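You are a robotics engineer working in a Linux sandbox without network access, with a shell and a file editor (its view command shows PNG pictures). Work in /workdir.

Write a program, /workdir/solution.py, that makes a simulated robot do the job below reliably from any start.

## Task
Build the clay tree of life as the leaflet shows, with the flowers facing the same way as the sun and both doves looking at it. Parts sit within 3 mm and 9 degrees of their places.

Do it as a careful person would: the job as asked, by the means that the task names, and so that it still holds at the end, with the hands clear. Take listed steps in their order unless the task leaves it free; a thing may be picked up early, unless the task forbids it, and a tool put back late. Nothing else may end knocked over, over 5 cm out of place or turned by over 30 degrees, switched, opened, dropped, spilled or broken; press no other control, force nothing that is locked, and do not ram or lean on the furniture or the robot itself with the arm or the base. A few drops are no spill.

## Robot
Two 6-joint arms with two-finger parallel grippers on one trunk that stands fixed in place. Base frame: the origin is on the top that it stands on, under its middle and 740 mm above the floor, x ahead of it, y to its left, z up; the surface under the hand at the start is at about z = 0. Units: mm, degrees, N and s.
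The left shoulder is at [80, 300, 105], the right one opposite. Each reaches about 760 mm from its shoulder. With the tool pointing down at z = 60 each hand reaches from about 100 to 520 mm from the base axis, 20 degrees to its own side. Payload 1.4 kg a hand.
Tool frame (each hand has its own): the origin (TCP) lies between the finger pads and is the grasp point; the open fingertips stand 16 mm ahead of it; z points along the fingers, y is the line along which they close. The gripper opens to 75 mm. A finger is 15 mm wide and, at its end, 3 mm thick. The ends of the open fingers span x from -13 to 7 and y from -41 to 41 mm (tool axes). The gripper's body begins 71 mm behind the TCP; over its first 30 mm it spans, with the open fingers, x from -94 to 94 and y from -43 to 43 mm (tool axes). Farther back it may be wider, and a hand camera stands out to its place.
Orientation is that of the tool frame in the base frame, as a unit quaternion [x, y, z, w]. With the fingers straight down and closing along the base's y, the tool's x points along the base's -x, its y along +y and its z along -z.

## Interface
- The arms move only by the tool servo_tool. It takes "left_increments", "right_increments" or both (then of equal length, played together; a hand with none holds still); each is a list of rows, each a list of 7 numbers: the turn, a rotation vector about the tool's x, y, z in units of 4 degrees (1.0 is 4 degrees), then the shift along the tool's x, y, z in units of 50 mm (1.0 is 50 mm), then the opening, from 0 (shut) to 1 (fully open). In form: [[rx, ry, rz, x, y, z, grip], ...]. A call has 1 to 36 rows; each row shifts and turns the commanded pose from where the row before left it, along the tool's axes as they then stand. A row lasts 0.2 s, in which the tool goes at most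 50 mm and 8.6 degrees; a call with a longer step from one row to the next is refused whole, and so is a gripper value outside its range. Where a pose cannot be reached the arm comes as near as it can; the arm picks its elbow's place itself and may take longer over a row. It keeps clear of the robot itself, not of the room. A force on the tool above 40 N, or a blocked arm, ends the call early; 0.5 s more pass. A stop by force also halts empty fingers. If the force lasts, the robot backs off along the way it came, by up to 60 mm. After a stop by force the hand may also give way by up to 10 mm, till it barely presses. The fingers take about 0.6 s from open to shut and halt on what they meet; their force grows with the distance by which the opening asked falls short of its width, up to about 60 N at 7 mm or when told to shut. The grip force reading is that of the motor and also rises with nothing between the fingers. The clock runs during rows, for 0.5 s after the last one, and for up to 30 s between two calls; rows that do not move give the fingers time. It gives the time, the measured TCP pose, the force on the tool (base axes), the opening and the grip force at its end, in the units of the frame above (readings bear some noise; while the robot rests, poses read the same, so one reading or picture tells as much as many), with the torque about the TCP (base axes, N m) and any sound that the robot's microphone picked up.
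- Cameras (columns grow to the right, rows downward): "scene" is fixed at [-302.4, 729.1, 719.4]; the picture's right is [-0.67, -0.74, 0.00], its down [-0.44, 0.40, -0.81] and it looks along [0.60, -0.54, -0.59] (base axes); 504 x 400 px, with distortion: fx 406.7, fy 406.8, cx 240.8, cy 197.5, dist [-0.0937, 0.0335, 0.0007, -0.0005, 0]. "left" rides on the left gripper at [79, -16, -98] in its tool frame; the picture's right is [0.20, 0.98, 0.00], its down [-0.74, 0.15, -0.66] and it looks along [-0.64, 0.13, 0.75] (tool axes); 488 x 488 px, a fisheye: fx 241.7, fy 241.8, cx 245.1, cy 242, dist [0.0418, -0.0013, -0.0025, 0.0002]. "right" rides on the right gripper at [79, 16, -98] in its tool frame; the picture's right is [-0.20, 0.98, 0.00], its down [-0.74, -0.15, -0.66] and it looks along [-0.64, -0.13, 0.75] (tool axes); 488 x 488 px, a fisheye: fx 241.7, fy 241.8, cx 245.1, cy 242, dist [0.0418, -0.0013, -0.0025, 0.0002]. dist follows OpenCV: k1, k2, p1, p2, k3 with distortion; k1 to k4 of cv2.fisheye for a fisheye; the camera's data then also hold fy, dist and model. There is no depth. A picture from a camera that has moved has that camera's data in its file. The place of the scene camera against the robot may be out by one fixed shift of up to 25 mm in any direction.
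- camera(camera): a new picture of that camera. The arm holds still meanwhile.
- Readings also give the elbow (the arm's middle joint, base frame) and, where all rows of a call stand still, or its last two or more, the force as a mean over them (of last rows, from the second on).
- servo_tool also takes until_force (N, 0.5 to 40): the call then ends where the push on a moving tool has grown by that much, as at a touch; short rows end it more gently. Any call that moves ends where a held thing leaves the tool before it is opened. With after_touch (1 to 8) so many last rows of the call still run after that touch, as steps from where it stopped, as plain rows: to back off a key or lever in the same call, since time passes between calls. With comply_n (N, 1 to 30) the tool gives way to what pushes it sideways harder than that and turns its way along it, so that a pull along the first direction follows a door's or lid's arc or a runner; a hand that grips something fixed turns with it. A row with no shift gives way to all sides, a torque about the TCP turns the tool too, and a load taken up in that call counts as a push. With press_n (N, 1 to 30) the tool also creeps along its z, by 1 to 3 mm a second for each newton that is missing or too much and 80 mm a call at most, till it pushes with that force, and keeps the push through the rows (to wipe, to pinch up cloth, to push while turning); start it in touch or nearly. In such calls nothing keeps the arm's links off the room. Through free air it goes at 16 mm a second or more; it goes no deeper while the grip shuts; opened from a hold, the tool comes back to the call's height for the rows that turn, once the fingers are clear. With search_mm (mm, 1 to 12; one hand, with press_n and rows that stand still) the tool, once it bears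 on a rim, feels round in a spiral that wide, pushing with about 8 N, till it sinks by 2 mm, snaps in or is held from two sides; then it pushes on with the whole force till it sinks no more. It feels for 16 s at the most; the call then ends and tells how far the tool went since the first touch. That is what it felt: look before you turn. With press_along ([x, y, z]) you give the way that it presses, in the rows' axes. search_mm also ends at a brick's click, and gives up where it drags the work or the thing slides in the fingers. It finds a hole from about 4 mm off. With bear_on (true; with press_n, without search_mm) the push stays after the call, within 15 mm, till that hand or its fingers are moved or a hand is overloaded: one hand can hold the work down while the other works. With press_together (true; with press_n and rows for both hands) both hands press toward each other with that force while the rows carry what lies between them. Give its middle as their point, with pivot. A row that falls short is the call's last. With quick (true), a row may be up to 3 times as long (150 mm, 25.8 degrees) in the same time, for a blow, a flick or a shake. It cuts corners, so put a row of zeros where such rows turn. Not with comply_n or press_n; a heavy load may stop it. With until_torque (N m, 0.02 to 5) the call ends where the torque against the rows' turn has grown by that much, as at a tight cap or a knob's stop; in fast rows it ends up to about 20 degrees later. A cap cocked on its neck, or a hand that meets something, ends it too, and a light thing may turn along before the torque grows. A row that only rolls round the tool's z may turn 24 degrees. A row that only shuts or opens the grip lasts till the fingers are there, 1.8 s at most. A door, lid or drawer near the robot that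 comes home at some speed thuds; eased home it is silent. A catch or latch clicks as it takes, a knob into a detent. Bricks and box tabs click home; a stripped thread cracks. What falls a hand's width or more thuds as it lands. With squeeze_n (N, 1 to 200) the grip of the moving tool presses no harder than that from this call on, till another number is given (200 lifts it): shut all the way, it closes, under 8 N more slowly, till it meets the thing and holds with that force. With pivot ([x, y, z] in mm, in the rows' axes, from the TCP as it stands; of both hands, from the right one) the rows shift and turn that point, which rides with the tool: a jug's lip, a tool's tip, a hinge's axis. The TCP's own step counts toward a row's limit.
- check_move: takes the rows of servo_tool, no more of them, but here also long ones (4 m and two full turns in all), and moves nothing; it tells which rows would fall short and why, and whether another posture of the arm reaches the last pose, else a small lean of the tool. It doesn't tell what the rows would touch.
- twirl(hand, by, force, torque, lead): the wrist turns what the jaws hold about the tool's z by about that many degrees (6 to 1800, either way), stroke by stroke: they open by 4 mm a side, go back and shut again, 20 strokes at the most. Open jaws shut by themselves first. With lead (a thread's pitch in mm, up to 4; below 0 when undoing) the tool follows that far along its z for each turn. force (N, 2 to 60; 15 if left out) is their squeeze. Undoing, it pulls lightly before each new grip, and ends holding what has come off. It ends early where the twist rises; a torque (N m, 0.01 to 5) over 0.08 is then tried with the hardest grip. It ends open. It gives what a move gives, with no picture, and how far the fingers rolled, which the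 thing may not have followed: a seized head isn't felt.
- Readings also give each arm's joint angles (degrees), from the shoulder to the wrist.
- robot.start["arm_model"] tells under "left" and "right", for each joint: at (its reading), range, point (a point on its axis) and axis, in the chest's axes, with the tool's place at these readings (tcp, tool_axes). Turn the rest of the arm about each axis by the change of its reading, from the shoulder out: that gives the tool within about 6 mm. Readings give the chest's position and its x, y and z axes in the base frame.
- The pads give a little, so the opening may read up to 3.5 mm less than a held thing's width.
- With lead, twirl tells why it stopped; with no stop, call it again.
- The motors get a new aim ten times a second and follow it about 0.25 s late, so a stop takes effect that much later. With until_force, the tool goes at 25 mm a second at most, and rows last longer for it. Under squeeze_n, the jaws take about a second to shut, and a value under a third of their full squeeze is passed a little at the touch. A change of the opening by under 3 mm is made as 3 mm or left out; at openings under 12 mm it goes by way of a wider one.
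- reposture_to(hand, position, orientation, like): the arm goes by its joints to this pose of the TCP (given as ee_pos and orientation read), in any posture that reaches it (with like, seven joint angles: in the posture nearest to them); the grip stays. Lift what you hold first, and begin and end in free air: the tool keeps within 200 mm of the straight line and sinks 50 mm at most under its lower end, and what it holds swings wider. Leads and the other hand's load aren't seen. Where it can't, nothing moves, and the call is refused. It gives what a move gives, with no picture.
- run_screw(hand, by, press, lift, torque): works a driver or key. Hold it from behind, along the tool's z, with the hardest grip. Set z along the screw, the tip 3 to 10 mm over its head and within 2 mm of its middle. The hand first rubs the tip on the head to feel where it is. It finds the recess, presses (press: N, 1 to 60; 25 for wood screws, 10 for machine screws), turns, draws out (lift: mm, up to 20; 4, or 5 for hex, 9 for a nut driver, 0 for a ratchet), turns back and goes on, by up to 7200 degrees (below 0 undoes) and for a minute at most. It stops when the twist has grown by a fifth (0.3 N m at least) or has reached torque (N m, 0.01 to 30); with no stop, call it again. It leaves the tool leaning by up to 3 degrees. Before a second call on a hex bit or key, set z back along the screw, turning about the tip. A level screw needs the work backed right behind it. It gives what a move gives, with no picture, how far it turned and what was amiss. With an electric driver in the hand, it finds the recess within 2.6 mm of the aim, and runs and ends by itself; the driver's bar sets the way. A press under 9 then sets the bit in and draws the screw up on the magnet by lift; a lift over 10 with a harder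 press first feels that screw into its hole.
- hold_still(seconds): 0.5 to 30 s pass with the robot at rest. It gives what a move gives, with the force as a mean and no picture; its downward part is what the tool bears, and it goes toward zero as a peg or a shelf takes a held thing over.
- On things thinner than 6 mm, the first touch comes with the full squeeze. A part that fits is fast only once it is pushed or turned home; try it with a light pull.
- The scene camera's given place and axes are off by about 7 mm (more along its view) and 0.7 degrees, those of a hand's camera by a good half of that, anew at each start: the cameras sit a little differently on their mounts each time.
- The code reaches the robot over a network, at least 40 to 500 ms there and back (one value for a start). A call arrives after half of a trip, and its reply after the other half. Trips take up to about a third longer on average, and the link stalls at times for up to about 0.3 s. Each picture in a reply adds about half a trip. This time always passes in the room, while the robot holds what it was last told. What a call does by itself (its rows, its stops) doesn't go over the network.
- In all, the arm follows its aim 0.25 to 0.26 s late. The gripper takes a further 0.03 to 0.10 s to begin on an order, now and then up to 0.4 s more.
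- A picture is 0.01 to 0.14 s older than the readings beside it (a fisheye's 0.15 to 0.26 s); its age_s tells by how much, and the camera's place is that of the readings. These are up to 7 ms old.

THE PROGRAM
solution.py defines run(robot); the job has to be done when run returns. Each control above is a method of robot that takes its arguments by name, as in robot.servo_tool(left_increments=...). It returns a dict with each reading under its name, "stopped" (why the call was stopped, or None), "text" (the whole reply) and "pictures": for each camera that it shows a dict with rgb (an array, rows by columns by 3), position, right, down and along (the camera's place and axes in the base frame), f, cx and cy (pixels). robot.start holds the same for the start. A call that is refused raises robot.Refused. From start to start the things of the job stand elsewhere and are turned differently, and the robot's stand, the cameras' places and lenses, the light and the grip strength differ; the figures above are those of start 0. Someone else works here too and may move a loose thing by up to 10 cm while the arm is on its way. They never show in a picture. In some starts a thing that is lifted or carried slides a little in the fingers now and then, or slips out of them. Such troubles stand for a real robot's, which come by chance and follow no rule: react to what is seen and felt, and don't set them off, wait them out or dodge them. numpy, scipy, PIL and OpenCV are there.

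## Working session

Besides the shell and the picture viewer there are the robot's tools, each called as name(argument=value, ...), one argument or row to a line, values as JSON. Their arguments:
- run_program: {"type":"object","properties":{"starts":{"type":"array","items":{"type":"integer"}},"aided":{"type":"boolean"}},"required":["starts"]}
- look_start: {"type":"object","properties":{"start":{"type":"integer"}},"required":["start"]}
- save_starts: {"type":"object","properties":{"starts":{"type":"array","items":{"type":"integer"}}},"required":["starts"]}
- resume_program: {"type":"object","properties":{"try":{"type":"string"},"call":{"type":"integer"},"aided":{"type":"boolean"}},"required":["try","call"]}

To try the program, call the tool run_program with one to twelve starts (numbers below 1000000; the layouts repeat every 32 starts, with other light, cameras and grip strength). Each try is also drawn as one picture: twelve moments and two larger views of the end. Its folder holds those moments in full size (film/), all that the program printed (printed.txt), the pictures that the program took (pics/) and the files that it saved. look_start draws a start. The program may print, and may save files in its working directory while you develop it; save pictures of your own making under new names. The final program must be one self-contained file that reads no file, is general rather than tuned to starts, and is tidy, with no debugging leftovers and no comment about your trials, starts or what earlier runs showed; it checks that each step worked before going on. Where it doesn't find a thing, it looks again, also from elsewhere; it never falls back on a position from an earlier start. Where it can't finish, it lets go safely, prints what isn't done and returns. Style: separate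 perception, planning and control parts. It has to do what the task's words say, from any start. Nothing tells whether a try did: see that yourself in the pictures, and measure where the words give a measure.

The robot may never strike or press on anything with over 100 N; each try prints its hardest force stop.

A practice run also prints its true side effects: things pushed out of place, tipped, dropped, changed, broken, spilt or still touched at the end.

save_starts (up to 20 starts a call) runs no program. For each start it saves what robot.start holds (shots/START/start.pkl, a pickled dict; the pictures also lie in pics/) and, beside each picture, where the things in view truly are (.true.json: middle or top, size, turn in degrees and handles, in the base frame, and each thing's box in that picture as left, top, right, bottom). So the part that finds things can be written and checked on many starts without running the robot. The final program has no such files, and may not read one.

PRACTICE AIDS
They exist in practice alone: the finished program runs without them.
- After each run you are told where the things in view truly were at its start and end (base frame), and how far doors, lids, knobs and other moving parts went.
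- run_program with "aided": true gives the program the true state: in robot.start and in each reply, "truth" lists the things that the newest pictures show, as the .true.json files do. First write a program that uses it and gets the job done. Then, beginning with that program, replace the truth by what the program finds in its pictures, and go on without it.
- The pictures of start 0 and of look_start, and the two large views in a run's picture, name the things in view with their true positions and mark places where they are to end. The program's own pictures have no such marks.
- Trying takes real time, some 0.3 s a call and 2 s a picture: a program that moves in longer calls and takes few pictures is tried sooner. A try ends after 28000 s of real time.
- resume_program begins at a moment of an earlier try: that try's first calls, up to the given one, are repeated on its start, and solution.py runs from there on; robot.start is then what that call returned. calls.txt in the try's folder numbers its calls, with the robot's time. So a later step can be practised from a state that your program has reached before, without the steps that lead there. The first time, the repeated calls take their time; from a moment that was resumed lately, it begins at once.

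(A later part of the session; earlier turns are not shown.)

View /workdir/tmp/fin1.png

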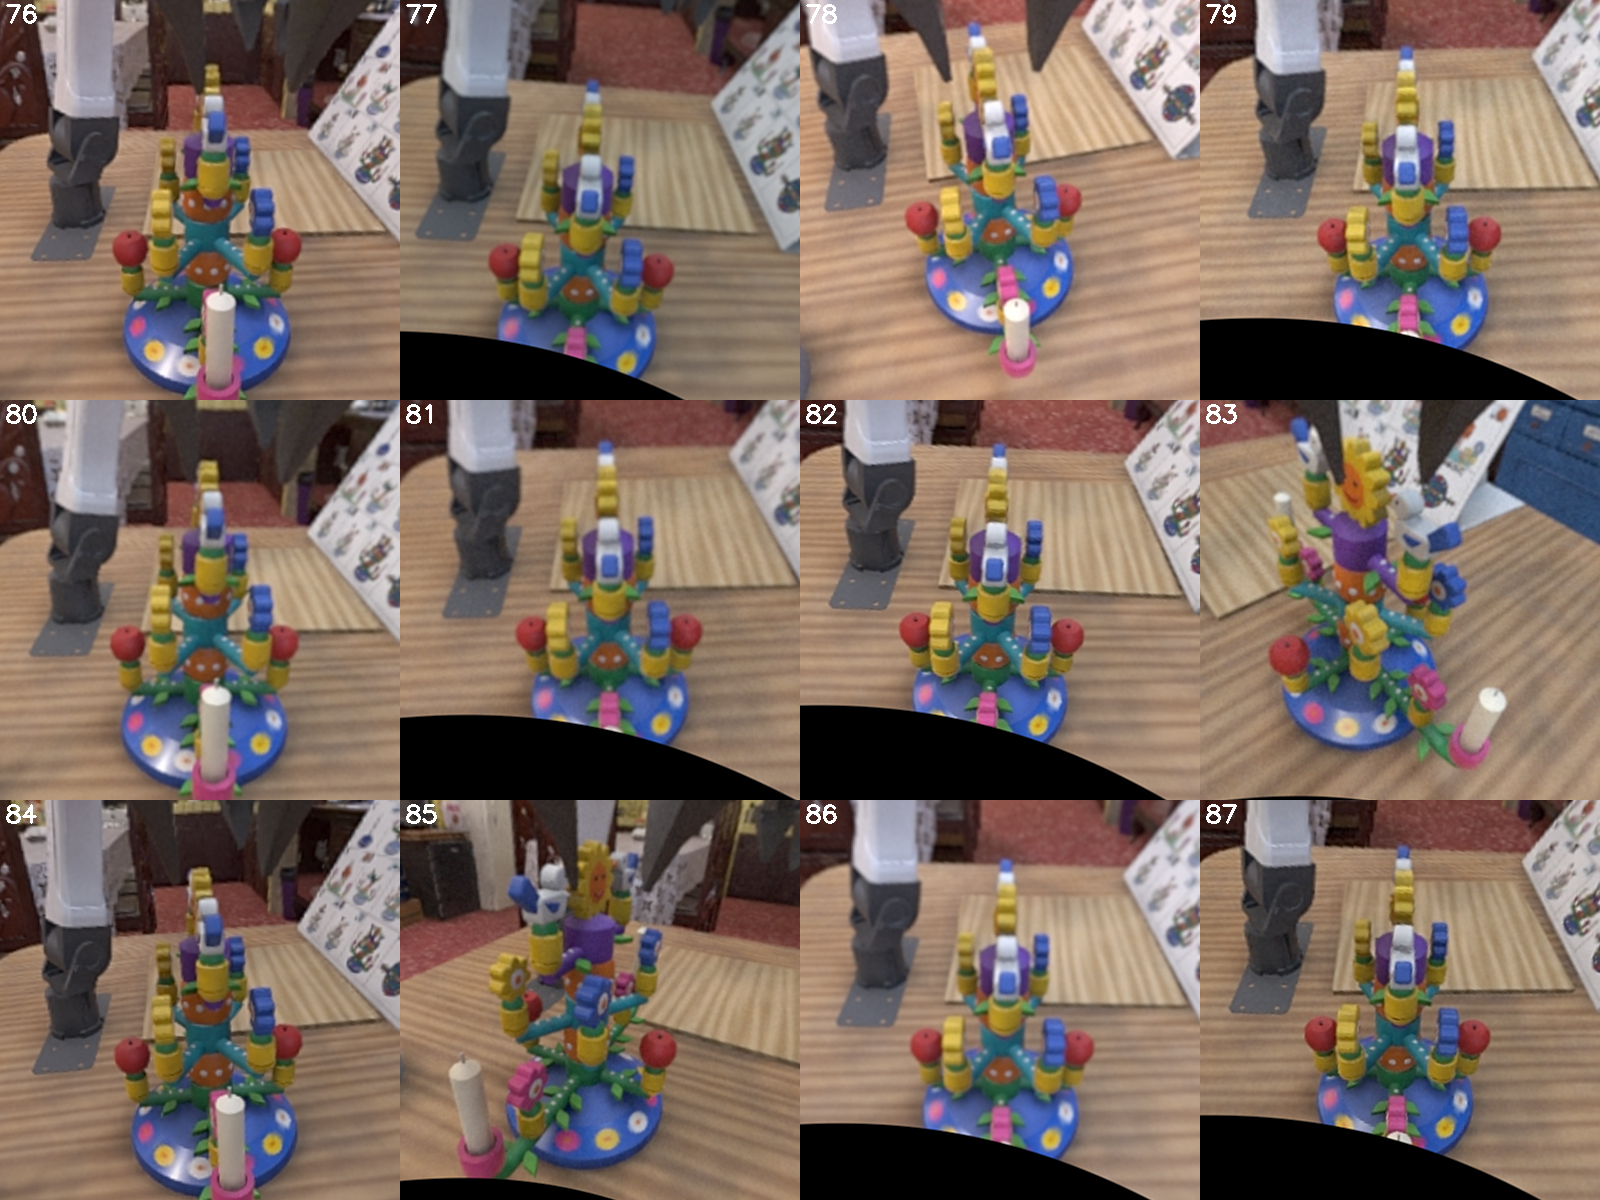

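View /workdir/tmp/fin3.png

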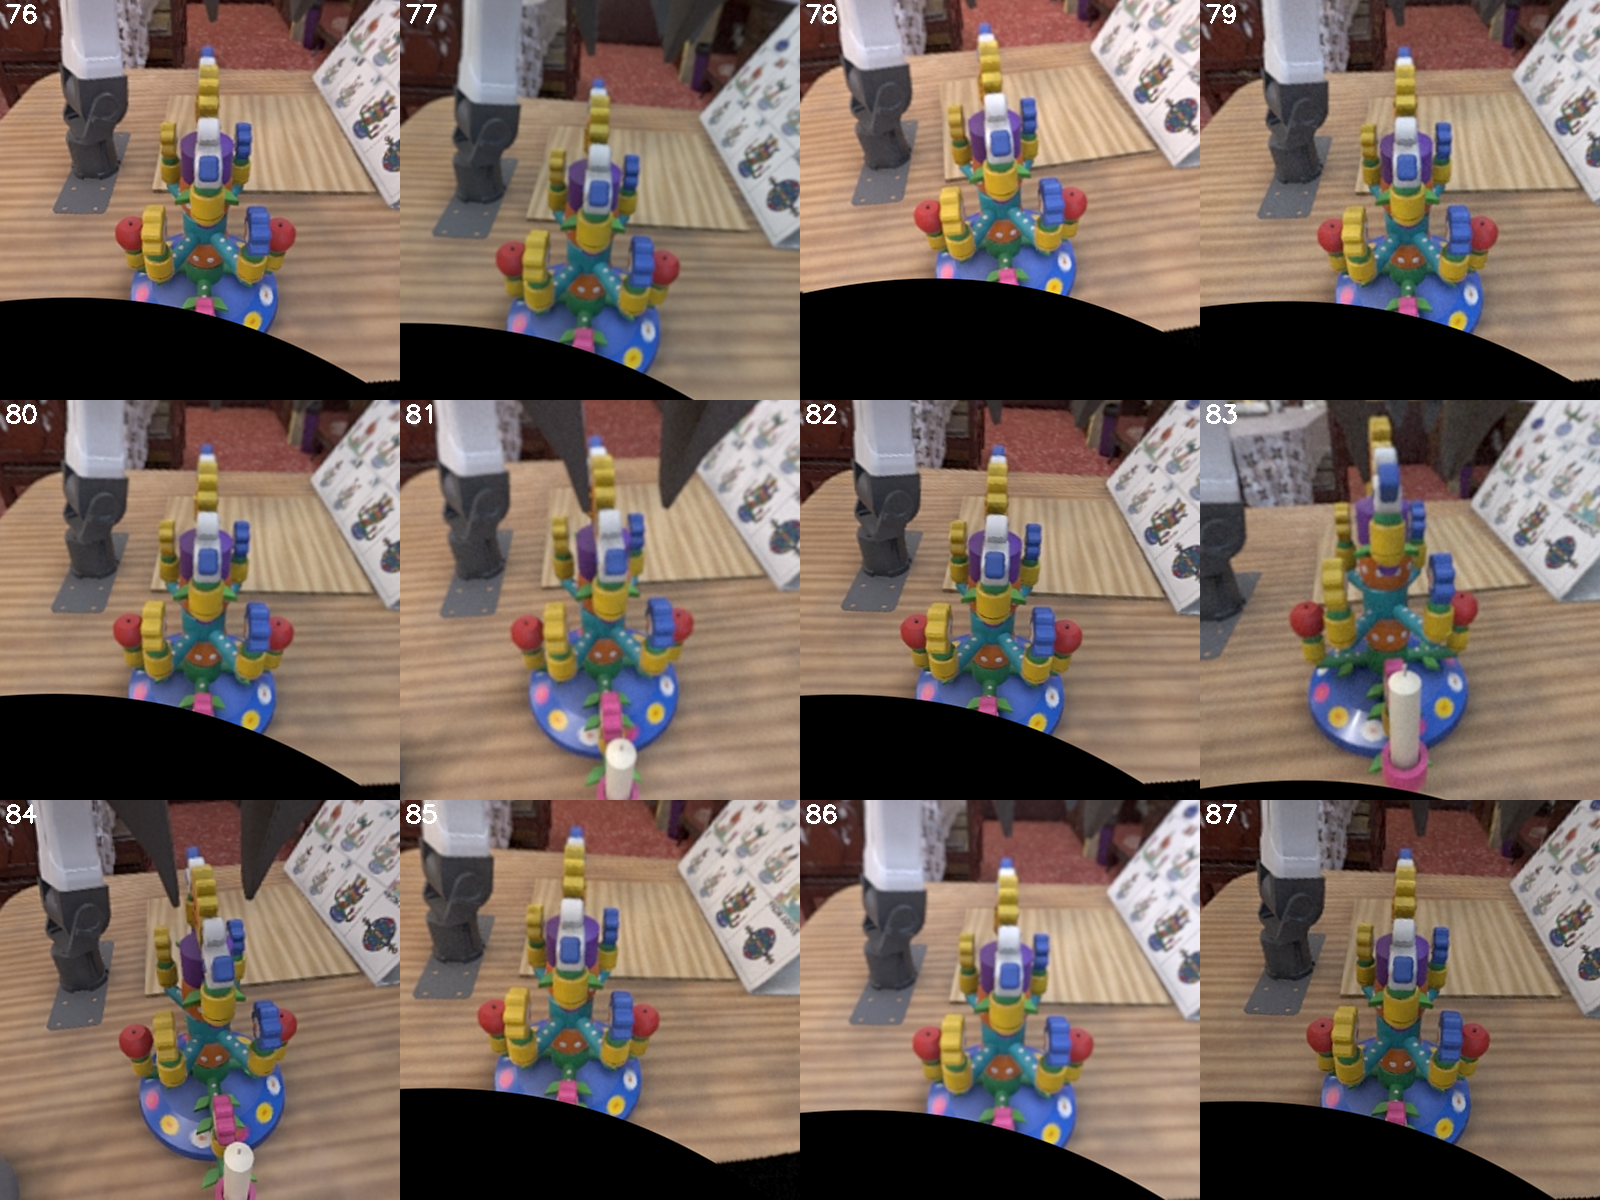

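```bash
cd /workdir; cmp solution.py runs/041_start87/solution.py && echo same; grep -n "#" solution.py | grep -v "=====" | head -20; grep -niE "start [0-9]|trial run|debug|earlier|TODO:" solution.py | head
```

```text
same
26:# Geometry
412:# Perception
1332:# Planning
1676:# Control
2247:            while todo:
```

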